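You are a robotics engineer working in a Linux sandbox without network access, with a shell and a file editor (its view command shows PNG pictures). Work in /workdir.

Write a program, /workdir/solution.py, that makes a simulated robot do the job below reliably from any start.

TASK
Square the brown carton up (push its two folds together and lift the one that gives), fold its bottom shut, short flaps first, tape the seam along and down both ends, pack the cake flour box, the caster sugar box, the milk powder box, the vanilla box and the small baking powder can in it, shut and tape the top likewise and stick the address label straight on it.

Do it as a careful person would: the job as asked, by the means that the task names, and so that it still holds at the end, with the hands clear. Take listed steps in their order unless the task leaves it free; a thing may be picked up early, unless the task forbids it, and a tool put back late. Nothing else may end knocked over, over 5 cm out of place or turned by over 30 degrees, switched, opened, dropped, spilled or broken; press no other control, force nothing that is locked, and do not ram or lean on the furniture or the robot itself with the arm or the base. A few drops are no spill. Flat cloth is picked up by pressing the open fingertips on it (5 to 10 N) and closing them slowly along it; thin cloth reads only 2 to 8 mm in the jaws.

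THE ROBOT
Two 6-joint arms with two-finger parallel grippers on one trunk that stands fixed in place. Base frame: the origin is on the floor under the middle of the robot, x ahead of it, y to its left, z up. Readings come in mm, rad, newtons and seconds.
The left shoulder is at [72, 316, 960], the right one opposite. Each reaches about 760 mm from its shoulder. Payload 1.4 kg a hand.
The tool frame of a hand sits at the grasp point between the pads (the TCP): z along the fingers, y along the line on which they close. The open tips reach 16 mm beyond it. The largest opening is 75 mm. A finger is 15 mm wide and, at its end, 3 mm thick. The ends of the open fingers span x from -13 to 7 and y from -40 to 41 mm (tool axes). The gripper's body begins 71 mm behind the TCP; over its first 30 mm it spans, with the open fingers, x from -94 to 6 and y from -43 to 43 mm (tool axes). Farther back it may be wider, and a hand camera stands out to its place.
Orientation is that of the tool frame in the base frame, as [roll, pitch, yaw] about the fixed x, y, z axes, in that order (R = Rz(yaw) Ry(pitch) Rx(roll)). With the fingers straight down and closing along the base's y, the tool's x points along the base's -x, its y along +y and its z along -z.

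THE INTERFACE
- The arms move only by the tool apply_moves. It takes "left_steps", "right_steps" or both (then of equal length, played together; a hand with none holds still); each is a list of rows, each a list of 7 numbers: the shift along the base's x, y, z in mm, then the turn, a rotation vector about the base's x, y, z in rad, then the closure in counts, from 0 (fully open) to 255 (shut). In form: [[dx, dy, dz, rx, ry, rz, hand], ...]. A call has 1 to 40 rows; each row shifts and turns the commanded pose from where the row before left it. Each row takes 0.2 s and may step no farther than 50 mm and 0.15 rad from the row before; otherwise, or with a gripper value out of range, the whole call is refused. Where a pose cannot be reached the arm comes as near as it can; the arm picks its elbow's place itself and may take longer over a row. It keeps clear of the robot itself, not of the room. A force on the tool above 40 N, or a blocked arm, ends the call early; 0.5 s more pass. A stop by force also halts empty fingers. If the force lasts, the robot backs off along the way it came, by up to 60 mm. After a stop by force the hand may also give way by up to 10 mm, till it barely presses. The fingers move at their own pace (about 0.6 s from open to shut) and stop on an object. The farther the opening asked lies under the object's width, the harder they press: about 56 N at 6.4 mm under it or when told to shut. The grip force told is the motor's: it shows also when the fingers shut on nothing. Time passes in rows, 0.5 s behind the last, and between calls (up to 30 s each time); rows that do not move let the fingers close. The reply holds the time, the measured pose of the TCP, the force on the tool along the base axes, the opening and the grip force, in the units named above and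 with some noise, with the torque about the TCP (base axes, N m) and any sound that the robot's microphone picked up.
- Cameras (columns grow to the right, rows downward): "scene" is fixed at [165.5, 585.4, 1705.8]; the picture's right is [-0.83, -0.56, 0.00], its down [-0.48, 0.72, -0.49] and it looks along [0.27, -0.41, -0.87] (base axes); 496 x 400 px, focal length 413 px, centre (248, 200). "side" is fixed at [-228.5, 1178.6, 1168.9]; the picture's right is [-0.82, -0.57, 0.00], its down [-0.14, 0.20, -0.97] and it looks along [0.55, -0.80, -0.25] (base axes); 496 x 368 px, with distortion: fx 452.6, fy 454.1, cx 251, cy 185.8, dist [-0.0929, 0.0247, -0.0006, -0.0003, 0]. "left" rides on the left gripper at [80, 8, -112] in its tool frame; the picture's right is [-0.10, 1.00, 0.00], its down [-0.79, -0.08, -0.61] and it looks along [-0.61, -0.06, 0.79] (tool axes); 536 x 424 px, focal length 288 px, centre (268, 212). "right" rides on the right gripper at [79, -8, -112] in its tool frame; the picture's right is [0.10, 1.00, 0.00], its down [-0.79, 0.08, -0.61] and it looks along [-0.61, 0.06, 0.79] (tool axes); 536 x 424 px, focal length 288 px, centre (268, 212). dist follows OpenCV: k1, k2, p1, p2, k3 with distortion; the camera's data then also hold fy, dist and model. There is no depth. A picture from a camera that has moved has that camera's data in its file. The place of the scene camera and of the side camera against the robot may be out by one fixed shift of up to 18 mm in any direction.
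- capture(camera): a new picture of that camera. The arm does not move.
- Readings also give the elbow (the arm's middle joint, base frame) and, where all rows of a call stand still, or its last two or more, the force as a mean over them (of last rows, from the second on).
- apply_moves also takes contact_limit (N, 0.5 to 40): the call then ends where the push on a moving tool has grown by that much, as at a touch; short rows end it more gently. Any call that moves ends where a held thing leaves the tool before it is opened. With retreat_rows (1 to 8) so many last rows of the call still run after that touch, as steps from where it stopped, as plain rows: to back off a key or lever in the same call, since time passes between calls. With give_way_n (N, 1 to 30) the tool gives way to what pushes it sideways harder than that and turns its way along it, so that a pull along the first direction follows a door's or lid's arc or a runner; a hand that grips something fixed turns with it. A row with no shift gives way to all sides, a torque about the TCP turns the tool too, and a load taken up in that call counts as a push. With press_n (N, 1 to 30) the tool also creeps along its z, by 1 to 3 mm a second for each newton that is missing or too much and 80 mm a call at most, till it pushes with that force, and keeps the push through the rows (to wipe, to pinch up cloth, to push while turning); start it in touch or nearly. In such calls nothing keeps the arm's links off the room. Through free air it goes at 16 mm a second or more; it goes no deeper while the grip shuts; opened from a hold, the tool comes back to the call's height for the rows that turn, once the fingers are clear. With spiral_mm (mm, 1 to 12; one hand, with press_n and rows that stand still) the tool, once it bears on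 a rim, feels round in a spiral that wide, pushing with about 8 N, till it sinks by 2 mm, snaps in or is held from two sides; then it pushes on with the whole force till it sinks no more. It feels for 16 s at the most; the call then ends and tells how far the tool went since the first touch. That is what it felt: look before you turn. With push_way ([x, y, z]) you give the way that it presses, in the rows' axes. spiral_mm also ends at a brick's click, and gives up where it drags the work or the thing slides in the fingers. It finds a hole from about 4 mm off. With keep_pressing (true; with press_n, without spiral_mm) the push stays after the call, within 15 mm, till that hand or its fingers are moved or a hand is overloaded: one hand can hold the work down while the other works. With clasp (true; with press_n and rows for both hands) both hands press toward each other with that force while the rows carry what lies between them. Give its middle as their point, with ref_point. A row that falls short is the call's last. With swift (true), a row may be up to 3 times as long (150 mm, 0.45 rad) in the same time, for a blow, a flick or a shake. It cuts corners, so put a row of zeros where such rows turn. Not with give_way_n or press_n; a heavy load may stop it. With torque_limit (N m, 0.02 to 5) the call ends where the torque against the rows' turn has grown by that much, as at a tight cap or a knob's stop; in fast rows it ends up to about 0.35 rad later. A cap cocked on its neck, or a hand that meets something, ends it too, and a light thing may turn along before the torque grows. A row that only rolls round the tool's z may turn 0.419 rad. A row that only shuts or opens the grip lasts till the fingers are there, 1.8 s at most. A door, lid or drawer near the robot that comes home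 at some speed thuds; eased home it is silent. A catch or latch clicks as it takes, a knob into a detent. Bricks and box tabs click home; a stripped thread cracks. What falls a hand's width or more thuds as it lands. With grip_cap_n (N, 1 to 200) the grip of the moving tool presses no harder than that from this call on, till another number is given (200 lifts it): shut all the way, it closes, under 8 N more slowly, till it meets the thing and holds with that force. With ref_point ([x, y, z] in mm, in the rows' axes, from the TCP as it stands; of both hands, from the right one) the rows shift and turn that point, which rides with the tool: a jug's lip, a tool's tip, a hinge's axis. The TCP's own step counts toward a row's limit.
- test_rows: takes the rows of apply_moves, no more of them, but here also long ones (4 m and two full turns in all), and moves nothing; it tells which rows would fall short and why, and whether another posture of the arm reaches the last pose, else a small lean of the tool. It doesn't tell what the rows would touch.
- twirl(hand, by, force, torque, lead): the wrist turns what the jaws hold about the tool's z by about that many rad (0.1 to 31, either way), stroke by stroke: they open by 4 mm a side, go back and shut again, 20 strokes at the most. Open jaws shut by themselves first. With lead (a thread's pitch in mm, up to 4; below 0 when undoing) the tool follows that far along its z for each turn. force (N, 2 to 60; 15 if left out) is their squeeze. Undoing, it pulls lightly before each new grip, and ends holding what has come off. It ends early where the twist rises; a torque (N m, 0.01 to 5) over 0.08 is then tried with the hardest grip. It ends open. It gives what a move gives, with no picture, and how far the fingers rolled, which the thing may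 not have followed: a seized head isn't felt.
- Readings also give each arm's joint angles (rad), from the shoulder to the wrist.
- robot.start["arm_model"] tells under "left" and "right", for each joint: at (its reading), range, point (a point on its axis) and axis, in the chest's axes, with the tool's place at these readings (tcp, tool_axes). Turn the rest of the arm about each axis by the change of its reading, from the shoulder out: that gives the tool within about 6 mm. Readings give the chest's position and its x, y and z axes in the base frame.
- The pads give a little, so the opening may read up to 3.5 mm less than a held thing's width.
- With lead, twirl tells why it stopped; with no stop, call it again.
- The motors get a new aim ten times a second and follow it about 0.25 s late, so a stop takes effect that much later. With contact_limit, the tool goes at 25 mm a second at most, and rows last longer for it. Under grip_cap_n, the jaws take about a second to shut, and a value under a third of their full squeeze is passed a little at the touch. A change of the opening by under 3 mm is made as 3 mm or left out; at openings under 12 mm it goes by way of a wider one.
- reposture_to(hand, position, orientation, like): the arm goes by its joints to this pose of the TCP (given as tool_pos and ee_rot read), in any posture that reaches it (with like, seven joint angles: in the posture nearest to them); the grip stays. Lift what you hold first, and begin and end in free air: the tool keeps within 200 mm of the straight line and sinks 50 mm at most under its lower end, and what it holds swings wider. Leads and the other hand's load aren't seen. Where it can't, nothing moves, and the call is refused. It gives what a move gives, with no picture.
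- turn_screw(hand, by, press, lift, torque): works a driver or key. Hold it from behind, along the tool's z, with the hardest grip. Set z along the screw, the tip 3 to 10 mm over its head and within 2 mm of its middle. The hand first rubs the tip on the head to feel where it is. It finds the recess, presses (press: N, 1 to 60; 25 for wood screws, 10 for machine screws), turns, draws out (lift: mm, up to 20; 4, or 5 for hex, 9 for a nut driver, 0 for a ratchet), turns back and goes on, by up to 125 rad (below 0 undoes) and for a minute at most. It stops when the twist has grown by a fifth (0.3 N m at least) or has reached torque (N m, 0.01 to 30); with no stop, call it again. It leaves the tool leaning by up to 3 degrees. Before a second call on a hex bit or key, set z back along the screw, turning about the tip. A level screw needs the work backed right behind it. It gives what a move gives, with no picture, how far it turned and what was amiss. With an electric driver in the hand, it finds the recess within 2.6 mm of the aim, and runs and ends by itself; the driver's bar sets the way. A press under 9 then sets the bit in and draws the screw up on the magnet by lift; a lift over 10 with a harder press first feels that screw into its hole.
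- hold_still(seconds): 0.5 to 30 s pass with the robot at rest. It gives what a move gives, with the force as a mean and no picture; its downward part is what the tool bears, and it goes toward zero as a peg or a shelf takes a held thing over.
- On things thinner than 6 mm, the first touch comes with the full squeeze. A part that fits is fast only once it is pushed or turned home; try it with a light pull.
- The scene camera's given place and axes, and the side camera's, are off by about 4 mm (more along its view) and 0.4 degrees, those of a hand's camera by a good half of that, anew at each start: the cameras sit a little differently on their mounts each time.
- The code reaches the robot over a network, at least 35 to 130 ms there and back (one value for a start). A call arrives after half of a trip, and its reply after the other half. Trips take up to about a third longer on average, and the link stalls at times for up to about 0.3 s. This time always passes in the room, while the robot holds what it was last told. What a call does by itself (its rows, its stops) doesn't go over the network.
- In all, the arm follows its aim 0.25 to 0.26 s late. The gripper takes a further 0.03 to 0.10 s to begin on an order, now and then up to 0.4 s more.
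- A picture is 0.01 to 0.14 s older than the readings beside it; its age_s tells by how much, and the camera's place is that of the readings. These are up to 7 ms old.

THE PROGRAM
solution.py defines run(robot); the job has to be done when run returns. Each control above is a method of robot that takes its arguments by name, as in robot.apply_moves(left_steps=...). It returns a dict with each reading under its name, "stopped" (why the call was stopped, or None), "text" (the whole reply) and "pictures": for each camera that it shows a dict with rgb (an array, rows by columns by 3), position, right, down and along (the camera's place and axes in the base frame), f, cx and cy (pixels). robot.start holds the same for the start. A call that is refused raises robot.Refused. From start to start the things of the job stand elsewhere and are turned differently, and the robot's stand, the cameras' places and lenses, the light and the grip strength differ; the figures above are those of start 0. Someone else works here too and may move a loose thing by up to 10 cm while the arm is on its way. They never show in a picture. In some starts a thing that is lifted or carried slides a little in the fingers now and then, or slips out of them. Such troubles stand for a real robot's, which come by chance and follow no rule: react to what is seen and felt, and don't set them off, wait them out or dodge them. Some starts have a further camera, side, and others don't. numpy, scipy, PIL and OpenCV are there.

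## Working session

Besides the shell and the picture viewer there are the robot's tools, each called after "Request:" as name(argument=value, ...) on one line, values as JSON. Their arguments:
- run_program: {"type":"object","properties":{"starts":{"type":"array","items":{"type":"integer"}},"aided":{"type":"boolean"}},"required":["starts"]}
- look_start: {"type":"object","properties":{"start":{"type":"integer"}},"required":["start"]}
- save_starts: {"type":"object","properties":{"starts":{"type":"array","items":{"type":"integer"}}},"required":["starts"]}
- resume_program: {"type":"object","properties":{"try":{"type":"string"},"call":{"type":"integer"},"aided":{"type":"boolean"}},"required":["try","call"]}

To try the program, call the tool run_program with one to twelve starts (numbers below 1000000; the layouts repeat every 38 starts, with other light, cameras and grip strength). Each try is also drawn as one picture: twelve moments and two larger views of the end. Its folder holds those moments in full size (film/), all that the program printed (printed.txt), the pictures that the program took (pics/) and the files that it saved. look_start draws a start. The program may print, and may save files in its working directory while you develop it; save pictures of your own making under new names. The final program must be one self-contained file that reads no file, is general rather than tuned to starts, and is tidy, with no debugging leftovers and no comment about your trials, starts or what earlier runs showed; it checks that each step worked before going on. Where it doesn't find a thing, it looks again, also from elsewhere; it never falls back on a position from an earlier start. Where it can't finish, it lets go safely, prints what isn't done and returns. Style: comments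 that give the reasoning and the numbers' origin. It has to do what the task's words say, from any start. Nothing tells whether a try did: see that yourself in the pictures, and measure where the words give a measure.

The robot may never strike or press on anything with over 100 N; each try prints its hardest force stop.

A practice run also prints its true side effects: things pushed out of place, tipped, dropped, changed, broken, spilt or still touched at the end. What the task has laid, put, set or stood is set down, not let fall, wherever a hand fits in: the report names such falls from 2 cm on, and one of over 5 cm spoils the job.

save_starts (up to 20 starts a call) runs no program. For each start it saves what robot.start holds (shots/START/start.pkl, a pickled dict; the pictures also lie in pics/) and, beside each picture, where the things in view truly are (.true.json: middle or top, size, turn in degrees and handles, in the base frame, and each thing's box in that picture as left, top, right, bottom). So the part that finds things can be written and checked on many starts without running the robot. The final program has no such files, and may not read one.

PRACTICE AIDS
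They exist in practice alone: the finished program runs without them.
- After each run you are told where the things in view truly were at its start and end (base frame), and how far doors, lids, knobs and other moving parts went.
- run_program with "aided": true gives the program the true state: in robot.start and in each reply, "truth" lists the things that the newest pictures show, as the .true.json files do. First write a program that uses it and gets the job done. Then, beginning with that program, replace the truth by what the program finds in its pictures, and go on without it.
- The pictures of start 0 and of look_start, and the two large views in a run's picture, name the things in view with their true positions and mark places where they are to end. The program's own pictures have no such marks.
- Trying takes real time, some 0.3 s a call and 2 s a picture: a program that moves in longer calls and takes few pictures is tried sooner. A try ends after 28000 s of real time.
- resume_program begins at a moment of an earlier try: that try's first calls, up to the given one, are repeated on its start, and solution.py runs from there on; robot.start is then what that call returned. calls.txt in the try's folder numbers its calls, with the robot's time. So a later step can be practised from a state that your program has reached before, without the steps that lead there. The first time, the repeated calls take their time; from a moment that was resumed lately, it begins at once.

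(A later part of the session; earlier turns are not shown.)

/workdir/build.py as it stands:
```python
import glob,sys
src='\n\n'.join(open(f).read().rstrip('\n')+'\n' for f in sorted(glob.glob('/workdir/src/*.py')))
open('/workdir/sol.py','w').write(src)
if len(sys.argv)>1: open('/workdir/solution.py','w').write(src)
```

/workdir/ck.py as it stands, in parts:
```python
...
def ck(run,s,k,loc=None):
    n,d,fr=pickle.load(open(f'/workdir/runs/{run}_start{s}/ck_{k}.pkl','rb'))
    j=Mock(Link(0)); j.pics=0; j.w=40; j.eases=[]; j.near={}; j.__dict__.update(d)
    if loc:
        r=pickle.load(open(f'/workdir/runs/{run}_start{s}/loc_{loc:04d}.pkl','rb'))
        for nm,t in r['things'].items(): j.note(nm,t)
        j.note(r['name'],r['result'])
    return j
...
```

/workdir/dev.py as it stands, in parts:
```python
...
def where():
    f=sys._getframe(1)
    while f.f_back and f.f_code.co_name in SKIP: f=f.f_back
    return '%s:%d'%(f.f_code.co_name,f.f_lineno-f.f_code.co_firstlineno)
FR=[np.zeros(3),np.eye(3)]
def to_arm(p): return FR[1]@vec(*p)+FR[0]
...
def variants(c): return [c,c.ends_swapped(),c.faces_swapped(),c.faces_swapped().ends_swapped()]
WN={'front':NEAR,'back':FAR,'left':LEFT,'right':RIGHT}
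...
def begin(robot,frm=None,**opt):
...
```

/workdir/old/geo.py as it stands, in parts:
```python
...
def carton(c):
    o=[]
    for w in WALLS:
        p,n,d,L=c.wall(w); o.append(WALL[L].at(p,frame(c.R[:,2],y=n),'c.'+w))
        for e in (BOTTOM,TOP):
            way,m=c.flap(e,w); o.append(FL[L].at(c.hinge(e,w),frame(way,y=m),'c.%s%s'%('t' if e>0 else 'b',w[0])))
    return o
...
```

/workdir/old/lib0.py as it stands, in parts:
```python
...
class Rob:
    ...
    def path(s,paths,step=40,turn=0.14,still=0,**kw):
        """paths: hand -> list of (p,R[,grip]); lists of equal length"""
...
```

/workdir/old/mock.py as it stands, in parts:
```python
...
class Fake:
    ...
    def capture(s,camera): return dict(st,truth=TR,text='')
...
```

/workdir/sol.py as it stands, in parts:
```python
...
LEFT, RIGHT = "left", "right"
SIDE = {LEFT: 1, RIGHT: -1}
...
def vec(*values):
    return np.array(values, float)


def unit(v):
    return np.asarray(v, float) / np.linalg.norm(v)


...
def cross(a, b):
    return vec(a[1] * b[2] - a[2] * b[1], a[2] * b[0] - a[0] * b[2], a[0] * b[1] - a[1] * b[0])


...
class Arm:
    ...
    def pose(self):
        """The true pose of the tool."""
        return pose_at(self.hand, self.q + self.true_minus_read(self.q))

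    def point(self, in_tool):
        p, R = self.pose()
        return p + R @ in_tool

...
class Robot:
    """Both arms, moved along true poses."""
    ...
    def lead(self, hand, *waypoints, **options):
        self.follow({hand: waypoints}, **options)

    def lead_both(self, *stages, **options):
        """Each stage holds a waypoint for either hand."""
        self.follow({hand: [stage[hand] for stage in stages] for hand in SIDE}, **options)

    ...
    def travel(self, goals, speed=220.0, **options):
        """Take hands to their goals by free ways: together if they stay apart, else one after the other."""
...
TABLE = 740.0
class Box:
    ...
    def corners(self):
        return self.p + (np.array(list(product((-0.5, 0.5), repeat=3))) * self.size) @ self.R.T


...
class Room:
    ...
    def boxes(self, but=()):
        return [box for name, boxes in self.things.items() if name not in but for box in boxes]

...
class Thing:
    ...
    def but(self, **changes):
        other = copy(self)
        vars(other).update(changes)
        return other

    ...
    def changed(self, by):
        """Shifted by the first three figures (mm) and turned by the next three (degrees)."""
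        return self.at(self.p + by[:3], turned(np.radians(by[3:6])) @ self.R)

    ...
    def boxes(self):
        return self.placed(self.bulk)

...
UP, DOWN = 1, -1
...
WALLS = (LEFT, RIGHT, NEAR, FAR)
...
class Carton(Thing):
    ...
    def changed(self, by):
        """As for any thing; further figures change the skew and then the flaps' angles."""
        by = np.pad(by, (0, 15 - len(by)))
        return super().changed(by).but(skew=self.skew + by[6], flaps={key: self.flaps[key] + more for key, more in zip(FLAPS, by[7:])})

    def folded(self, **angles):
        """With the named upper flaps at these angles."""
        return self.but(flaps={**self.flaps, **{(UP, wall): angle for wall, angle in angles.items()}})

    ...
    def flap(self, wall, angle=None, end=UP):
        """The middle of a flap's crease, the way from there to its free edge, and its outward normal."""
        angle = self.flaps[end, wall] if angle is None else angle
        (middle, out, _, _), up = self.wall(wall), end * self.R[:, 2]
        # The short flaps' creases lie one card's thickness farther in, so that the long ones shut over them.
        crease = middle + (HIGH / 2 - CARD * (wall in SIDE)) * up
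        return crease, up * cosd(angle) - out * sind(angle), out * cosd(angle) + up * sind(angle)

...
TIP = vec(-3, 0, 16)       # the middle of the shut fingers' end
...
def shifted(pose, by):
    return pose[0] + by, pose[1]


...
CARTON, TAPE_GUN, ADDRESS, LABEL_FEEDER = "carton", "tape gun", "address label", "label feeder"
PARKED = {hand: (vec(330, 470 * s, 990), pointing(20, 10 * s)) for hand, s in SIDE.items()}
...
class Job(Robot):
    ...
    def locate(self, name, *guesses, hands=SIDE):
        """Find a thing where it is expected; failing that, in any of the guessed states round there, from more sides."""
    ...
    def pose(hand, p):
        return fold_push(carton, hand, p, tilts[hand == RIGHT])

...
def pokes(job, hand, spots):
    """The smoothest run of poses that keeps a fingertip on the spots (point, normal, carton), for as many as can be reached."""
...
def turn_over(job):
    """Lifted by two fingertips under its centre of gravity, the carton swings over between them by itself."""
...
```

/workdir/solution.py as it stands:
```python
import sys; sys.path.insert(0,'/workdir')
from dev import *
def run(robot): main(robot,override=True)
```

```bash
cd /workdir; cat src/h_erect.py | sed -n 150,263p; cat mock.py | head -90
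```

```text
        (state, bent), above = states[k], off and states[k][0].stands
        return {LEFT: flap_pinch(state, wall, state.flaps[UP, wall] + bent, 52 if above else lean, aside + 25 * above,
                                 59 + 45 * off + 11 * above, bends[k]), CARTON: state}

    return [stage(0, True), *map(stage, range(len(states))), stage(-1, True)]


def carrying(carton, goal, wall, lean, aside, bend=0.0):
    """Stages that stand the carton at the goal. If it lies, it is taken by its roof's flap.

    The hand cannot lie level so near the robot: it begins steeper by bend degrees, and the flap bends that much.
    """
    turn, way = azimuth(goal.along) - azimuth(carton.along), goal.p - carton.p
    across, plan, states = way @ carton.away * carton.away, HOISTING if carton.stands else RAISING, []
    for pitch, share, gap in plan:
        R = rot(Z, share ** 3 * turn) @ rot(carton.along, pitch) @ carton.R
        states.append((carton.at(carton.p + share * across + share ** 3 * (way - across), R).resting(gap), -SAG * (gap > 0)))
    return pinching(states, wall, lean, aside, [max(bend - pitch, 0) for pitch, _, _ in plan])


def shearing(carton, wall, lean, aside):
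    """Stages that square the standing carton: bent in, the flap presses the opposite edge down while its own wall is moved."""
    square = carton.but(skew=92.0)
    square = square.at(square.p + carton.wall(OPPOSITE[wall])[0] - square.wall(OPPOSITE[wall])[0], square.R)
    return pinching([(carton, 0), (carton, 10), (square, 10), (square, 0)], wall, lean, aside, [0] * 4)


STANDING_PINCHES = list(product((NEAR, FAR), (34, 20), (-20, 20)))
LYING_PINCHES = [(FAR, lean, aside, bend) for bend in (22, 32, 40) for aside in (-20, -55, 20) for lean in (34, 22, 44)]
PICK_UP = Work(lambda carton, pinch: pinching([(lying(carton, 90), 0)], *pinch[:3], pinch[3:])[:2], LYING_PINCHES)
OPENING_UP = [SQUARE, OVERFOLD, PICK_UP]
SHEAR = Work(lambda carton, pinch: shearing(carton, *pinch), STANDING_PINCHES)


def handle(job, work, state):
    """Pinch a long flap, take the carton through the stages of this work, and let go."""
    stages, arm, lies = work.stages(state, *job.choose(work, state)), job.arm[LEFT], not job.carton.stands
    before, first, *way, landing, last, after = (stage[LEFT] for stage in stages)
    arm.grip, arm.touch = jaws(44), 0 * Z
    job.approach({LEFT: before})
    job.lead(LEFT, first, speed=70, wait=1)
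    arm.grip = SHUT
    if lies:
        job.lead(LEFT, *(shifted(first, height * Z) for height in (0, 4, 10, 16)), way.pop(0), way.pop(0), speed=80, wait=1)
    else:
        job.grip({LEFT: SHUT}, wait=5)
    require(1 < arm.width < 6, "the fingers missed the flap")
    job.note(CARTON, stages[-1][CARTON].resting())
    job.lead(LEFT, *way, speed=100, wait=2)
    job.lead(LEFT, landing, last, speed=30, wait=2)
    job.catch_up([LEFT], Z)
    job.grip({LEFT: jaws(40)}, wait=3)
    job.lead(LEFT, after, wait=1)
    job.locate(CARTON)


def carry(job, works, later):
    """Stand the carton, whether it lies or stands, where these works can be done, and if it can be the later ones too."""
    carton = job.carton
    pinches = [pinch for pinch in (STANDING_PINCHES if carton.stands else LYING_PINCHES)
               if job.ease(carrying(carton, carton, *pinch)[:2]) > 0]
    require(pinches, "the fingers cannot get at a long flap")
    way = Work(lambda goal, pinch: carrying(carton, goal, *pinch), pinches)
    upright = Carton(carton.p, np.column_stack([carton.along, -carton.away, Z])).resting()
    handle(job, way, job.standing_place([*works, way], later, upright))


def flat_press(carton, hand, tilt, out, offset, height):
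    """A fingertip on the flat carton, so far out along the seam and offset away from the robot."""
    p = carton.p * [1, 1, 0] + SIDE[hand] * out * carton.along + offset * carton.away + (TABLE + 8 + height) * Z
    return touching(p, Z, leaning(hand, carton.along, min(out / 4.4, 25), tilt))


def dragging(goal):
    return Work(lambda carton, out, offset, tilt: [{hand: flat_press(state, hand, tilt, out, offset, height) for hand in SIDE}
                                                   for state in (carton, goal) for height in (0, 40)],
                (140, 110, 88), (-15, 25), (20, 32, 44), touches=("table",))


def drag_flat(job, works):
    """Drag the flat carton by two fingertips to where these works can be done."""
    carton = job.carton
    rim = np.array([(x, y, 0, 0.0) for x, y in product(np.linspace(-185, 185, 13), np.linspace(-125, 125, 9)) if abs(x) > 180 or abs(y) > 120])

    def gap(state):
        axes = np.column_stack([state.along, -state.away, Z])
        return job.room.clearance(carried(rim, vec(*state.p[:2], TABLE + 4), axes), but=(CARTON, "table"))

    places, heading = [], azimuth(carton.along)
    for dx, dy, turn in product(range(-75, 76, 15), range(-60, 61, 12), range(-28, 29, 7)):
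        state = carton.put(carton.p[0] + dx, carton.p[1] + dy, heading + turn)
        if gap(state) > 4 and gap(carton.put(*(state.p + carton.p)[:2] / 2, heading + turn / 2)) > min(4, gap(carton)) - 2:
            places.append((state, (np.hypot(dx, dy) + 2 * abs(turn)) / 1500 + np.exp((job.table_edge + 100 - state.p[0]) / 8)))
    goal = job.best_place(works, places)
    require(goal, "there is no place on the table where the carton can be opened")
    if distance(goal.pose, carton.pose) < 1:
        return
    out, offset, tilt = job.choose(dragging(goal))

    def stage(state, height, force):
        # The card slides on the table at 0.3 of the load; the rubber tips hold on it at more.
        drag = 0.3 * force * (state is goal) * (goal.p - carton.p) / (np.linalg.norm(goal.p - carton.p) + 10)
        return {hand: (*flat_press(state, hand, tilt, out, offset, height), drag - force * Z) for hand in SIDE}

    for arm in job.arm.values():
        arm.grip, arm.touch = SHUT, TIP
    job.approach({hand: flat_press(carton, hand, tilt, out, offset, 40) for hand in SIDE})
    job.lead_both(stage(carton, 0, 0), stage(carton, -3, 3), speed=40, wait=1)
    job.lead_both(stage(goal, -3, 3), speed=40, wait=2)
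    job.catch_up(SIDE, X + Y)
    job.relax()
    job.lead_both({hand: shifted(arm.aim, 40 * Z) for hand, arm in job.arm.items()}, speed=80)
    job.note(CARTON, goal)
    find_lying(job, carton.skew)
# dry run on a layout: the arms go exactly where they are aimed and things are where they are expected
import sys,time,traceback,pickle
from lay import *
import sol
class Link:
    def __init__(s,n): s.start=pickle.load(open(f'/workdir/shots/{n}/start.pkl','rb')); s.t=0; s.n=0
    def hold_still(s,seconds): s.t+=seconds
VERB=len(sys.argv)>2 and sys.argv[2]=='v'
class Mock(Job):
    def send(s,rows,**k):
        for h in rows:
            a=s.arm[h]; a.grip=rows[h][-1][2]; a.command=rows[h][-1][:2]; a.q=a.reading_for(a.aim); a.read_pose=pose_at(h,a.q); a.width=75*(1-a.grip/255)
            if a.held is not None and h==LEFT: a.width=s.w
        s.heard='rip'
        s.link.t+=.2*len(rows[h])+.6; s.link.n+=1
    def settle(s,*a,**k): pass
    def look(s,h): s.pics+=1; return Link.__new__(Link)
    def confirm(s,n,*h): s.pics+=len(h)
    def locate(s,name,*g,hands=SIDE):
        g=g[0] if g else s.things[name]; s.note(name,g); s.pictures(g.p+20*Z,[h for h in hands if s.arm[h].held is None]); return g
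    def best_place(s,*a):
        s.np=getattr(s,'np',0)+1; return Job.best_place(s,*a)
    def choose(s,work,thing=None):
        e,c=s.best_choice(work,thing or s.carton); s.eases.append((round(e),sys._getframe(1).f_code.co_name.replace('<dictcomp>',sys._getframe(2).f_code.co_name),c)); return c
    def follow(s,paths,*a,**k):
        for i in range(len(next(iter(paths.values())))):
            B={h:(arm.balls(joints_for(h,*paths[h][i][:2])[0]) if h in paths else arm.balls()) for h,arm in s.arm.items()}
            f=sys._getframe(1)
            while f.f_code.co_name in('lead','lead_both','shift','travel','approach','pictures','locate'): f=f.f_back
            w={'l|r':apartness(B[LEFT],B[RIGHT])-20}
            for h in paths:
                for n,b in s.room.things.items():
                    if n not in(CARTON,'table') and n not in GOODS and not(n in(TAPE_GUN,'board') and 'gun' in f.f_code.co_name) and not(n in(ADDRESS,LABEL_FEEDER) and 'label' in f.f_code.co_name) and not(n=='tray' and f.f_code.co_name=='pack'): w[h[0]+'|'+n]=gaps(B[h],b).min()
            for n,v in w.items():
                if v<2: key=f.f_code.co_name+':'+n; s.near[key]=min(s.near.get(key,9),round(v))
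        return Job.follow(s,paths,*a,**k)
    def attempt(s,what,step,*a,**k): return step()
sol.require=lambda g,t:None if g or not any(w in str(t) for w in('cannot get','no place','no room')) else (_ for _ in ()).throw(Trouble(t))
sol.measure_hold=lambda job:None
sol.measure_label=lambda job,hold:(job.pictures(job.arm[RIGHT].point(hold[0]),[LEFT],0,330),hold)[1]
sol.found=lambda t,*a:(t,1.)
sol.fitted=lambda t,s,v,*a:(t,v)
sol.tape_on=lambda v,p,*a:np.ones(len(p),bool)
way0=sol.way_in
def _way(job,name):
    r=way0(job,name); lean,pitch,offset=r[:3]; panels=job.carton.boxes()
    boxes=[Box(p.p+38*p.R[:,1],p.R,p.size+76*Y) for p in panels[:4]+panels[8:]]+[b for k in job.packed for b in slot(job.carton,k).boxes()]
    poses=lowering(job.carton,name,lean,(pitch,offset),(0,25,50,80,110,185))
    gap=min(gaps(arm_balls(LEFT,joints_for(LEFT,*p)[0],size_of(name)[1]+6),boxes).min() for p in poses[:-1]); reach=min(job.arm[LEFT].room(p) for p in poses)
    pick=best_picking(job,name,pitch,offset,{CARTON:job.carton})[0]
    if VERB or gap<0 or reach<.04 or pick<3: job.near['%s%s g%.0f r%.0f p'%(name.split()[-2],tuple(int(x) for x in r),gap,100*reach)]=pick
    return r
sol.way_in=_way
slide0=sol.slide_carton
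def _slide(job,goal): job.near['SLIDE@%s'%sys._getframe(2).f_code.co_name]=np.linalg.norm(goal.p-job.carton.p); slide0(job,goal)
sol.slide_carton=_slide
def dry(n,upto=99):
    j=Mock(Link(n)); j.pics=0; j.w=40; j.eases=[]; j.near={}; th=layout(n); j.table_edge=th.pop('edge').p[0]; t0=time.time()
    for k,t in th.items(): j.note({'gun':TAPE_GUN,'label':ADDRESS,'feeder':LABEL_FEEDER}.get(k,k),t)
    j.gun_home=j.things[TAPE_GUN]
    for h in SIDE: j.arm[h].aim=survey_pose(h,*SURVEY[-1])
    out=['from %.0f,%.0f,%.0f'%(*j.carton.p[:2],azimuth(j.carton.along))]
    for name,step in STEPS[1:upto]:
        t=time.time()
        try: step(j)
        except Trouble as e: out.append('FAIL %s: %s @%s'%(step.__name__,e,[f.name for f in traceback.extract_tb(sys.exc_info()[2]) if f.name not in('<lambda>','attempt','dry')][1:])); break
        c=j.carton; s='%.0f,%.0f,%.0f'%(*c.p[:2],azimuth(c.along))
        if VERB: print(step.__name__,s,'%.0fs'%(time.time()-t),j.link.n,j.link.t)
        if step.__name__ in('erect_carton','stand_carton','set_upright','shut_top','stick_label'): out.append(s)
    print(n,'e%.0f'%j.table_edge,*out,'| low',*['%s%s=%d'%(f,'' if not VERB else c,e) for e,f,c in j.eases if e<6 or VERB],'| near',*['%s=%d'%k for k in j.near.items()],'| %.0fs'%(time.time()-t0),*([j.link.n,j.link.t,j.pics] if VERB else []),flush=True)
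    return j
if __name__=='__main__':
    for n in eval(sys.argv[1]): dry(n,int(os.environ.get('UPTO',99)))
```

```bash
cd /workdir; cat > trk.py <<'E'
# track the carton's true pose from the scene camera's truth
from dev import *
import dev
def track(job,guess,tag=''):
    job.link.capture(camera='scene'); T=job.link.last
    obs=[((UP if n.split()[3]=='bottom' else DOWN,WN[n.split()[2]]),to_arm(t['pivot']),FR[1]@vec(*t['axis']),t['now']) for n,t in T.items() if n.endswith('flap')]
    if len(obs)<2: print(tag,'few'); return guess
    best=None
    for g in variants(guess.but(skew=90.)):
        c=g.but(flaps={**g.flaps,**{o[0]:o[3] for o in obs}})
        def res(x):
            d=c.changed(x); o=[]
            for (e,wl),p,a,_ in obs:
                cr,way,n=d.flap(wl,0,e); o+=[cr+1.75*n-p,60*(cross(n,way)-a)]
            return np.r_[np.ravel(o),x[3:]*.005]
        s=least_squares(res,np.zeros(6))
        if best is None or s.cost<best[0]: best=s.cost,c.changed(s.x)
    t=best[1]   # UP = the bottom (taped) end
    al=t.R[:,0]*np.sign(t.R[1,0]); aw=cross(unit(al*[1,1,0]),Z); up=t.R[:,2]
    th=np.degrees(np.arctan2(up@aw,up[2]))%360; n=cross(al,up)
    tips=[np.int32(np.round((job.arm[h].point(TIP)-t.p)@np.column_stack([al,n,up]))) for h in SIDE]
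    low=min(b.corners()[:,2].min() for b in t.boxes())-TABLE
    print(tag,job.link.n,'th%.0f'%((th+60)%360-60),'pitch%.0f'%np.degrees(al[2]),'p',np.int32(t.p),'low%.0f'%low,'tips',*tips,'h%.0f'%(job.arm[LEFT].point(TIP)[2]-TABLE),'fl',[int(t.flaps[DOWN,w]) for w in WALLS])
    return t
E
cat > solution.py <<'E'
import sys; sys.path.insert(0,'/workdir')
from trk import *
def run(robot):
    job,k=begin(robot,('078_start101',6),override=True)
    job.locate(CARTON)
    S=[job.carton]; play0=Robot.play
    def play(s,commands,**k):
        if 'turn_over' in where() and len(commands)==2 and 'speed' not in k:
            n=len(commands[LEFT])
            for i in range(0,n,5):
                play0(s,{h:c[i:i+5] for h,c in commands.items()},**k); S[0]=track(job,S[0],where())
        else: play0(s,commands,**k)
    Robot.play=play
    try: turn_over(job)
    except Trouble as e: print(e)
    track(job,S[0],'end')
E
python3 build.py; python3 -c "import solution"; grep -n "^364\|^ *364" runs/078_start101/calls.txt | cut -c1-150
```

```text
364:364 747.5 s apply_moves
```

Request:
resume_program(try="078_start101", call=364, aided=true)

```text
start 101: the program ran to its end; ended at 809 s after 59 calls; force stops 0; side effects: none; picture: runs/079_start101/film.png
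truly, at the start (base frame, mm): brown carton middle [463.0, 92.0, 742.0], turned -115.0 degrees; cake flour box middle [529.0, 359.0, 764.0], turned -92.0 degrees; brown carton inside top [422.0, 111.0, 818.0], turned -115.0 degrees; caster sugar box middle [444.0, 362.0, 761.0], turned -92.0 degrees; milk powder box middle [369.0, 409.0, 759.0], turned -92.0 degrees; vanilla box middle [301.0, 407.0, 758.0], turned -92.0 degrees; small baking powder can middle [333.0, 308.0, 764.0], turned -92.0 degrees; address label middle [416.0, -470.0, 823.0], turned -79.0 degrees; brown carton back bottom flap middle [319.0, -6.0, 751.0], turned to 0.0 degrees (shut 90.0, open 0.0); brown carton right bottom flap middle [308.0, -39.0, 744.0], turned to -0.0 degrees (shut 90.0, open 0.0); brown carton back wall middle [399.0, -43.0, 751.0], turned to 178.0 degrees (shut 90.0, open 0.0); brown carton right wall middle [384.0, -75.0, 744.0], turned to 2.0 degrees (shut 90.0, open 0.0); brown carton front bottom flap middle [382.0, 130.0, 742.0], turned to 0.0 degrees (shut 90.0, open 0.0); brown carton left bottom flap middle [401.0, 160.0, 748.0], turned to 0.0 degrees (shut 90.0, open 0.0); brown carton back top flap middle [480.0, -81.0, 751.0], turned to 0.0 degrees (shut 90.0, open 0.0); brown carton right top flap middle [461.0, -111.0, 744.0], turned to -0.0 degrees (shut 90.0, open 0.0)
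truly, at the end (base frame, mm): brown carton middle [254.0, -53.0, 792.0], turned 101.0 degrees; cake flour box middle [529.0, 359.0, 764.0], turned -92.0 degrees; brown carton inside top [329.0, -38.0, 748.0], turned 101.0 degrees; caster sugar box middle [444.0, 362.0, 761.0], turned -92.0 degrees; milk powder box middle [369.0, 409.0, 759.0], turned -92.0 degrees; vanilla box middle [301.0, 407.0, 758.0], turned -92.0 degrees; small baking powder can middle [333.0, 308.0, 764.0], turned -92.0 degrees; address label middle [416.0, -470.0, 823.0], turned -79.0 degrees; brown carton right top flap middle [307.0, 73.0, 877.0], turned to 1.5 degrees (shut 90.0, open 0.0); brown carton left top flap middle [350.0, -144.0, 877.0], turned to 1.5 degrees (shut 90.0, open 0.0); brown carton front top flap middle [254.0, -53.0, 881.0], turned to 0.8 degrees (shut 90.0, open 0.0); brown carton back top flap middle [403.0, -19.0, 881.0], turned to 0.4 degrees (shut 90.0, open 0.0); brown carton right wall middle [307.0, 74.0, 792.0], turned to 88.2 degrees (shut 90.0, open 0.0); brown carton left wall middle [350.0, -145.0, 792.0], turned to 88.2 degrees (shut 90.0, open 0.0); brown carton right bottom flap middle [315.0, 37.0, 746.0], turned to 90.0 degrees (shut 90.0, open 0.0); brown carton left bottom flap middle [342.0, -108.0, 746.0], turned to 90.0 degrees (shut 90.0, open 0.0)
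truly, parts that move: brown carton back bottom flap turns from 90 (shut) to 0 (open) degrees: 0 at the start, -14.8 to 90.3 on the way, 90.3 at the end; brown carton right bottom flap turns from 90 (shut) to 0 (open) degrees: -0 at the start, -0 to 145.8 on the way, 90 at the end; brown carton back wall turns from 90 (shut) to 0 (open) degrees: 178 at the start, 45 to 178 on the way, 91.8 at the end; brown carton right wall turns from 90 (shut) to 0 (open) degrees: 2 at the start, 2 to 135 on the way, 88.2 at the end; brown carton front bottom flap turns from 90 (shut) to 0 (open) degrees: 0 at the start, -0.8 to 90.3 on the way, 90.3 at the end; brown carton left bottom flap turns from 90 (shut) to 0 (open) degrees: 0 at the start, 0 to 142.6 on the way, 90 at the end; brown carton back top flap turns from 90 (shut) to 0 (open) degrees: 0 at the start, 0 to 6.5 on the way, 0.4 at the end; brown carton right top flap turns from 90 (shut) to 0 (open) degrees: -0 at the start, -0 to 12.4 on the way, 1.5 at the end
```

```bash
cd /workdir; cat runs/079_start101/log.txt | cut -c1-200
```

```text
#368 run:2 carton (400,-25,865) az103 sk88 90,90,90,90 m0.52/2v 1s d(4,1,-2) r(0,0,0.3) sk-1 -0,0,-0,-0
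turn_over:17 370 th0 pitch0 p [395 -25 866] low0 tips [128 -44 158] [-108  -64  163] h284 fl [0, 0, 1, 0]
turn_over:17 372 th0 pitch0 p [395 -25 866] low0 tips [169   3  91] [-134  -21  101] h217 fl [0, 0, 1, 0]
turn_over:17 374 th0 pitch0 p [396 -25 866] low1 tips [160   1  13] [-173    5   38] h139 fl [0, 0, 1, 0]
turn_over:17 376 th0 pitch0 p [396 -25 866] low1 tips [161 -14 -35] [-155    1  -29] h91 fl [0, 0, 1, 0]
turn_over:17 378 th0 pitch0 p [396 -24 866] low1 tips [144 -13 -52] [-144   -8  -53] h74 fl [0, 0, 1, 0]
turn_over:17 380 th0 pitch0 p [396 -24 866] low1 tips [138  -8 -48] [-141   -3  -49] h79 fl [0, 0, 1, 0]
turn_over:17 382 th0 pitch0 p [396 -24 866] low1 tips [139  -7 -48] [-141   -6  -51] h79 fl [0, 0, 1, 0]
turn_over:18 386 th0 pitch0 p [397 -25 866] low1 tips [114  -9 -48] [-114   -6  -51] h78 fl [0, 0, 1, 0]
turn_over:19 388 th-0 pitch0 p [398 -25 866] low1 tips [114  -8 -48] [-115   -7  -52] h79 fl [0, 0, 1, 0]
turn_over:20 390 th0 pitch0 p [407 -23 895] low29 tips [114  -7 -48] [-114   -6  -51] h108 fl [0, 0, 1, 0]
turn_over:22 392 th2 pitch0 p [403 -23 906] low38 tips [114  -8 -48] [-114   -7  -51] h120 fl [0, 0, 1, 0]
turn_over:22 394 th4 pitch0 p [398 -22 917] low46 tips [114  -8 -48] [-114   -6  -52] h131 fl [0, 0, 1, 0]
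turn_over:22 396 th6 pitch-1 p [393 -20 928] low55 tips [114  -8 -47] [-114   -5  -51] h141 fl [0, 0, 1, 0]
turn_over:22 398 th251 pitch-1 p [321 -38 892] low38 tips [115 -14 -51] [-114  -20  -53] h153 fl [1, 1, 90, 0]
turn_over:22 400 th180 pitch-0 p [316 -36 792] low-74 tips [ 105  -50 -120] [-101  -52 -119] h172 fl [9, 8, 0, 0]
turn_over:22 402 th180 pitch-0 p [316 -36 792] low-74 tips [ 105  -50 -120] [-101  -52 -119] h172 fl [9, 8, 0, 0]
turn_over:22 404 th180 pitch-0 p [316 -36 792] low-74 tips [ 105  -50 -120] [-101  -52 -119] h172 fl [9, 8, 0, 0]
turn_over:25 406 th180 pitch-0 p [316 -35 792] low-74 tips [ 104  -44 -103] [-100  -45  -98] h155 fl [13, 11, 0, 0]
turn_over:25 408 th180 pitch-0 p [316 -34 792] low-73 tips [105 -40 -94] [-101  -44  -91] h146 fl [14, 11, 0, 0]
turn_over:25 410 th180 pitch-0 p [316 -33 792] low-73 tips [109 -51 -71] [-107  -59  -67] h123 fl [13, 12, 0, 0]
turn_over:25 412 th180 pitch-0 p [316 -33 792] low-73 tips [109 -52 -71] [-107  -59  -67] h123 fl [13, 12, 0, 0]
turn_over:25 414 th180 pitch-0 p [316 -32 792] low-73 tips [115 -56 -46] [-113  -71  -46] h99 fl [2, 2, 0, 0]
turn_over:25 416 th180 pitch0 p [316 -32 792] low-73 tips [114 -57 -46] [-113  -72  -46] h99 fl [2, 2, 0, 0]
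turn_over:26 418 th180 pitch-0 p [315 -32 792] low-73 tips [142 -56 -44] [-140  -70  -42] h96 fl [1, 1, 0, 0]
#422 find_either_way_up:1 carton (318,-34,792) az102 sk92 1,1,2,-1 m0.60/2v 4s d(2,-1,-0) r(-0,0,-0.1) sk-0 -1,-0,1,-1
end 423 th180 pitch0 p [316 -33 792] low-73 tips [ 103   60 -225] [ -99   62 -224] h278 fl [1, 1, 0, 0]
```

```bash
cd /workdir
cat > t_turn.py <<'E'
from ck import *
j=ck('078',81,9)
c0=j.carton.folded(left=90,right=90,near=90,far=90)
for z in (793,865):
  for x,y in ((400,20),(450,30),(490,10)):
    for wall,off in ((RIGHT,12),(RIGHT,28),(NEAR,12),(NEAR,22)):
        s=''
        for a in range(-180,1,10):
            c=c0.put(x,y,a+180 if wall==RIGHT else a+270); c=c.at(vec(x,y,z),c.R)
            m,n,_,w=c.wall(wall); p=m+CARD*n+off*cross(Z,n)+22*Z
            r=len(pokes(j,RIGHT,[(p,n,c)])); l=len(pokes(j,LEFT,[(c.p+(p-c.p)*[-1,-1,1],-n,c)]))
            s+='#' if r and l else 'r' if r else 'l' if l else '.'
        print(z,x,y,wall,off,s)
E
OPENBLAS_NUM_THREADS=1 python3 - < t_turn.py
```

```text
793 400 20 right 12 r################ll
793 400 20 right 28 r################ll
793 400 20 near 12 rr################l
793 400 20 near 22 rr################l
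793 450 30 right 12 rrr############llll
793 450 30 right 28 rrr###########lllll
793 450 30 near 12 rr###############ll
793 450 30 near 22 rr###############ll
793 490 10 right 12 rrrr##########lllll
793 490 10 right 28 rrr###########lllll
793 490 10 near 12 rrr############llll
793 490 10 near 22 rrr############llll
865 400 20 right 12 r################ll
865 400 20 right 28 r################ll
865 400 20 near 12 rr###############ll
865 400 20 near 22 rr###############ll
865 450 30 right 12 rrr#############lll
865 450 30 right 28 rrr############llll
865 450 30 near 12 rr###############ll
865 450 30 near 22 rr###############ll
865 490 10 right 12 rrrr##########lllll
865 490 10 right 28 rrr###########lllll
865 490 10 near 12 rrr############llll
865 490 10 near 22 rrr############llll
```

```bash
cd /workdir; sed -n '/^614 /,/^714 /p' runs/078_start111/moves.txt | cut -c1-170 | head -90; grep -h "hold " runs/078_start{81,101,106}/moves.txt | grep -v hold_ | tr '\n' ' '
```

```text
614 find_gun:6  l[341 475 974] e[ 3  3 -2] r[0 0 1] F[-3 -1 -1] w0.0 r[ 380 -355  997] e[-2 -4 -4] r[-1  0 -1] F[-1  0  1] w0.0
617 grip_gun:3  r[ 500 -299  824] e[-1 -1 -3] r[ 0  0 -1] F[-5  0  0] w50.4
621 grip_gun:4  r[ 500 -299  783] e[-1 -1 -4] r[0 1 0] F[2 0 1] w50.4
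624 grip_gun:6  r[ 499 -297  760] e[-1  1  3] r[0 0 0] F[-1 -1  0] w50.4
626 take_gun:6  r[ 545 -481  852] e[-2  1  4] r[1 0 0] F[-1  0 -6] w21.8
628 hold_shut:10  l[349 130 916] e[2 3 0] r[0 1 1] F[0 1 2] w75.0
632 hold_shut:11  l[345 129 882] e[-2  2  0] r[0 0 0] F[-1  0  3] w75.0
633 hold_shut:12  l[347 128 844] e[-1  1 -1] r[0 0 0] F[ 0  0 18] w39.2
634 tape_up_wall:2  r[431 -94 793] e[ 0 -1 -3] r[0 0 0] F[ 1  0 -2] w21.8
   hold 635 m0.33 [6.7 1.1 0. ]
636 tape_up_wall:7  r[420 -93 783] e[-12   0 -13] r[0 4 1] F[ 1  0 -2] w21.8
638 relax:2  l[348 128 844] e[1 0 1] r[0 0 0] F[-4  4  5] w38.9 r[425 -95 784] e[1 0 0] r[0 0 0] F[ 0  1 -2] w21.8
640 back_off:7  l[348 126 914] e[ 2 -1  0] r[-1  0  0] F[-1  0 -3] w38.9
641 back_off:7  r[423 -94 849] e[-1  0 -5] r[ 0  1 -1] F[ 0  1 -7] w21.8
642 put_gun_down:1  r[ 554 -478  840] e[ -5   1 -10] r[-1 -2 -1] F[-6 -1 -4] w21.8
644 put_gun_down:4  r[ 551 -477  783] e[0 0 0] r[0 0 0] F[-1  0  1] w21.8
645 relax:2  l[352 126 916] e[ 4 -1  1] r[ 0 -1  0] F[-1  0  1] w38.9 r[ 553 -475  784] e[1 1 1] r[0 0 0] F[ 2  1 -1] w21.8
646 back_off:7  r[ 547 -477  855] e[-4  0  2] r[0 1 0] F[ 0 -1 -6] w21.8
647 put_gun_down:1  r[ 557 -477  850] e[-2  2  0] r[0 1 0] F[-6  0 -6] w21.8
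649 put_gun_down:4  r[ 550 -477  786] e[-9  2 -9] r[0 3 0] F[ 0  1 -4] w21.8
652 put_gun_down:6  r[ 561 -478  781] e[2 1 3] r[0 0 1] F[ 1  1 -2] w21.8
653 put_gun_down:8  r[ 553 -476  777] e[-6  3 -4] r[1 2 1] F[-2  0 -3] w21.8
655 release_gun:3  r[ 571 -478  869] e[12  0  9] r[ 0 -3  1] F[-1  2 -2] w49.8
656 release_gun:4  l[332 473 961] e[  3   3 -12] r[ 0  0 -1] F[-3 -2 -3] w38.9 r[ 197 -358  931] e[-6 -8  0] r[ 0 -1  2] F[3 0 2] w49.8
659 look_again:4  l[229 111 997] e[  2   4 -11] r[ 0  1 -1] F[ 3 -2  1] w38.9 r[ 176 -232  939] e[-4 -1 -2] r[2 1 2] F[3 0 1] w0.0
663 look_again:4  l[ 262  236 1052] e[  2   4 -13] r[1 1 1] F[-1 -1 -2] w0.0 r[   2  -96 1000] e[-4 -5  2] r[2 0 2] F[ 1 -1 -3] w0.0
667 find_gun:6  l[329 474 961] e[  0   4 -11] r[0 1 0] F[-1  0  2] w0.0 r[ 185 -349  930] e[-7  1  0] r[1 0 0] F[ 0 -1  2] w0.0
670 grip_gun:3  r[ 547 -488  840] e[-7  0 -1] r[ 0  1 -1] F[-4 -1 -1] w50.4
674 grip_gun:4  r[ 553 -487  798] e[-1  1 -3] r[0 1 0] F[1 0 1] w50.4
677 grip_gun:6  r[ 553 -488  774] e[-2  1  3] r[0 0 0] F[-1 -1  2] w50.4
679 take_gun:6  r[ 548 -478  853] e[-2  0  4] r[0 0 0] F[ 0 -1 -6] w21.8
681 hold_shut:10  l[345 131 901] e[ -2   4 -12] r[1 2 1] F[0 0 2] w75.0
685 hold_shut:11  l[350 126 881] e[ 3 -1  2] r[ 0 -1  0] F[-1  0  2] w68.0
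686 hold_shut:12  l[348 126 844] e[ 0 -1 -1] r[1 0 0] F[ 1  1 19] w41.7
687 tape_up_wall:2  r[424 -91 796] e[-5  2  0] r[ 0 -1  1] F[ 1  1 -1] w21.8
689 tape_up_wall:7  r[428 -92 801] e[-3  0  5] r[ 0 -2  1] F[ 1  0 -1] w21.8
   ! 692 roll_braced:3 heard: rip
692 roll_braced:3  r[424 -70 798] e[-1 -2  2] r[ 0 -1  0] F[ 3 -8 -6] w21.8 l[348 125 844] e[ 1 -2 -1] r[0 0 0] F[-1  5 19] w41.7
   ! 693 tape_up_wall:11 heard: rip
693 tape_up_wall:11  r[425 -70 824] e[ 1 -2  4] r[ 0 -1  0] F[ 3 -8 -7] w21.8
694 roll_braced:3  r[402 -40 874] e[-9 -5  4] r[-1  0  1] F[-2 -3 -5] w21.8 l[347 126 843] e[ 0 -1 -1] r[1 1 0] F[ 2  1 19] w41.7
695 tape_along_top:3  r[405 -40 858] e[-7 -6  7] r[-1  0  0] F[ 1 -1 -1] w21.8
   ! 696 tape_along_top:4 heard: rip
696 tape_along_top:4  r[400 -45 856] e[-12 -10   2] r[-2  1  0] F[ 1  0 -1] w21.8
   ! 697 tape_along_top:13 heard: rip
697 tape_along_top:13  r[395  -8 856] e[-13  -9   2] r[-2  1  0] F[-1 -4  5] w21.8
   ! 698 tape_along_top:13 heard: rip
698 tape_along_top:13  r[384  29 857] e[-12 -11   2] r[-2  1  0] F[-1 -4  4] w21.8
699 tape_along_top:9  l[340 163 886] e[ 7 -1  1] r[ 0 -2  0] F[ 0 -1 -1] w38.9
700 tape_along_top:10  l[329 475 960] e[  0   5 -13] r[0 1 0] F[-3 -3 -2] w38.9
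   ! 701 tape_along_top:13 heard: rip
701 tape_along_top:13  r[359  99 857] e[-15  -2   2] r[-1  1  1] F[ 0 -4  2] w21.8
   ! 702 tape_along_top:14 heard: snap
702 tape_along_top:14  r[371  82 964] e[-7 -7  7] r[-1 -1  0] F[ 2  4 -3] w21.8
703 put_gun_down:1  r[ 553 -479  850] e[-6  0  0] r[0 2 0] F[-6  0 -5] w21.8
705 put_gun_down:4  r[ 550 -478  788] e[-9  1 -6] r[0 3 0] F[ 0  0 -3] w21.8
707 put_gun_down:6  r[ 558 -480  782] e[-1 -1  4] r[ 0 -1  0] F[ 0  0 -2] w21.8
708 put_gun_down:8  r[ 552 -479  779] e[-7  0 -1] r[0 1 0] F[-1  0 -3] w21.8
710 release_gun:3  r[ 570 -480  870] e[11 -1  9] r[ 0 -3  0] F[ 0  0 -2] w49.8
711 release_gun:4  r[ 207 -354  936] e[-7 -4  1] r[1 0 2] F[2 0 2] w49.8
714 check_strip:2  l[228 112 995] e[  1   4 -13] r[ 0  1 -1] F[ 2 -1  2] w38.9 r[ 180 -223  944] e[-7 -2 -1] r[2 1 2] F[1 1 0] w0.0
   hold 236 m0.37 [2.4 0.8 5.2]    hold 244 m0.39 [1.2 0.8 4.1]    hold 259 m0.37 [2.7 0.4 6.3]    hold 317 m0.37 [1.9 0.9 4.2]    hold 325 m0.38 [-0.1  1.1  3.9]    hold 340 m0.38 [1.9 0.7 5.5]    hold 651 m0.37 [1.9 1.  7.1]    hold 659 m0.39 [0.  0.6 7.3]    hold 225 m0.39 [-1.3 -1.9  6.8]    hold 233 m0.41 [-5.  -1.7  7. ]    hold 249 m0.39 [-1.2 -2.7  7.3]    hold 316 m0.38 [-1.6 -2.4  1.8]    hold 324 m0.40 [-4.3 -2.   3. ]    hold 340 m0.39 [-1.5 -2.7  2. ]    hold 199 m0.37 [ 1.9 -1.6 -2.1]    hold 207 m0.38 [ 1.5  1.3 -0.6]    hold 222 m0.38 [ 2.4 -2.5 -2.3]    hold 279 m0.38 [-0.8 -2.1  2.2]    hold 287 m0.40 [-0.5  1.   3.9]    hold 303 m0.38 [-0.4 -1.9  2.5] 
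```

```bash
cd /workdir; cat > solution.py <<'E'
import sys; sys.path.insert(0,'/workdir')
from dev import *
def run(robot):
    job,k=begin(robot)
    def tour(tag):
        es=[]
        for d in (vec(40,0,0),vec(0,40,30),vec(-40,0,0),vec(0,-40,-30),vec(0,0,0)):
            job.lead_both({h:shifted(PARKED[h],d) for h in SIDE},wait=1)
            es.append([job.arm[h].pose()[0]-job.arm[h].aim[0] for h in SIDE])
        print(tag,np.mean(es,0).ravel())
    job.travel(PARKED); tour('base')
    a=job.arm[RIGHT]
    job.link.apply_moves(right_steps=[[15,0,15,0,0,0,0]]); tour('off')
    r=job.link.reposture_to(hand=RIGHT,position=list(map(float,a.command[0])),orientation=list(map(float,Rotation.from_matrix(a.command[1]).as_euler('xyz'))),like=list(job.reading['right_joint angles']))
    print(r['text'][:900]); print(a.command[0]); tour('resync')
    try: job.lead(RIGHT,shifted(a.aim,vec(0,30,0)),speed=40,contact_limit=0.5)
    except Trouble as e: print(e)
    tour('after stop')
E
python3 -c "import solution"
```

```text
(no output)
```

Request:
run_program(starts=[0])

```text
start 0: the program ran to its end; ended at 32 s after 24 calls; force stops 0; side effects: none; picture: runs/080_start0/film.png
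truly, at the start (base frame, mm): brown carton middle [504.0, 95.0, 742.0], turned -100.0 degrees; cake flour box middle [463.0, 543.0, 764.0], turned 18.0 degrees; brown carton inside top [460.0, 103.0, 818.0], turned -100.0 degrees; caster sugar box middle [489.0, 463.0, 761.0], turned 18.0 degrees; milk powder box middle [470.0, 376.0, 759.0], turned 18.0 degrees; vanilla box middle [496.0, 313.0, 758.0], turned 18.0 degrees; small baking powder can middle [579.0, 376.0, 764.0], turned 18.0 degrees; address label middle [480.0, -429.0, 823.0], turned -81.0 degrees; label feeder middle [506.0, -425.0, 785.0], turned -81.0 degrees; tape board middle [553.0, -344.0, 744.0], turned -81.0 degrees; red tape gun middle [544.0, -269.0, 777.0], turned 9.0 degrees; brown carton right bottom flap middle [388.0, -72.0, 744.0], turned to -0.0 degrees (shut 90.0, open 0.0); brown carton right wall middle [471.0, -87.0, 744.0], turned to 2.0 degrees (shut 90.0, open 0.0); brown carton back bottom flap middle [390.0, -37.0, 751.0], turned to 0.0 degrees (shut 90.0, open 0.0); white goods tray middle [497.0, 439.0, 746.0], turned 18.0 degrees; brown carton back wall middle [478.0, -53.0, 751.0], turned to 178.0 degrees (shut 90.0, open 0.0)
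truly, at the end (base frame, mm): brown carton middle [504.0, 95.0, 742.0], turned -100.0 degrees; cake flour box middle [463.0, 543.0, 764.0], turned 18.0 degrees; brown carton inside top [460.0, 103.0, 818.0], turned -100.0 degrees; caster sugar box middle [489.0, 463.0, 761.0], turned 18.0 degrees; milk powder box middle [470.0, 376.0, 759.0], turned 18.0 degrees; vanilla box middle [496.0, 313.0, 758.0], turned 18.0 degrees; small baking powder can middle [579.0, 376.0, 764.0], turned 18.0 degrees; address label middle [480.0, -429.0, 823.0], turned -81.0 degrees; label feeder middle [506.0, -425.0, 785.0], turned -81.0 degrees; white goods tray middle [497.0, 439.0, 746.0], turned 18.0 degrees; tape board middle [553.0, -344.0, 744.0], turned -81.0 degrees; red tape gun middle [544.0, -269.0, 777.0], turned 9.0 degrees; brown carton left bottom flap middle [427.0, 145.0, 748.0], turned to 0.0 degrees (shut 90.0, open 0.0)
truly, parts that move: brown carton right bottom flap turns from 90 (shut) to 0 (open) degrees: -0 at the start, -0 to -0 on the way, -0 at the end; brown carton right wall turns from 90 (shut) to 0 (open) degrees: 2 at the start, 2 to 2 on the way, 2 at the end; brown carton back bottom flap turns from 90 (shut) to 0 (open) degrees: 0 at the start, 0 to 0 on the way, 0 at the end; brown carton back wall turns from 90 (shut) to 0 (open) degrees: 178 at the start, 178 to 178 on the way, 178 at the end; brown carton left bottom flap turns from 90 (shut) to 0 (open) degrees: 0 at the start, 0 to 0 on the way, 0 at the end; brown carton front bottom flap turns from 90 (shut) to 0 (open) degrees: 0 at the start, 0 to 0 on the way, 0 at the end; brown carton left wall turns from 90 (shut) to 0 (open) degrees: 2 at the start, 2 to 2 on the way, 2 at the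 end
```

```bash
cd /workdir; cat runs/080_start0/log.txt | cut -c1-250
```

```text
base [-0.4 -0.3  0.5  0.4 -1.8  0.7]
off [-0.7 -0.8  0.8 15.5 -0.7 15.8]
clock: 17.0
left_tool_pos: [332.2, 468.7, 994.5]
left_ee_rot: [3.138, 0.359, -2.969]
left_contact_force: [-2.6, -2.7, -2.7]
left_torque: [0.03, -0.04, 0.03]
left_grip_width: 75.0
left_grip_force: 0.0
left_joint angles: [-0.574, 0.03, 0.0, 1.737, 1.042, 1.436, -0.377]
left_elbow: [83.1, 315.0, 1223.9]
right_tool_pos: [332.3, -466.0, 1001.9]
right_ee_rot: [-3.136, 0.349, 2.955]
right_contact_force: [2.9, -1.2, 0.8]
right_torque: [0.06, 0.02, -0.06]
right_grip_width: 75.0
right_grip_force: 0.0
right_joint angles: [-0.562, 0.035, 0.0, 1.7, 1.08, 1.45, -0.356]
right_elbow: [85.2, -316.3, 1224.0]
chest position: [-0.2, -0.0, 960.0]
chest axes: [[1.0, 0.0, 0.0], [0.0, 1.0, 0.0], [0.0, 0.0, 1.0]]
[ 332.  -470.3 1003.3]
resync [-0.2 -0.5  0.7 -0.8  0.7  1.2]
   ! 19 run:13 stopped in row 1 (right hand): the force on the tool changed by as much as was asked; the commanded pose now lies on the row's line, as far along as the tool got
stopped in row 1 (right hand): the force on the tool changed by as much as was asked; the commanded pose now lies on the row's line, as far along as the tool got
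after stop [-3.2 -2.8 -0.5 -0.2 -0.3  1.1]
```

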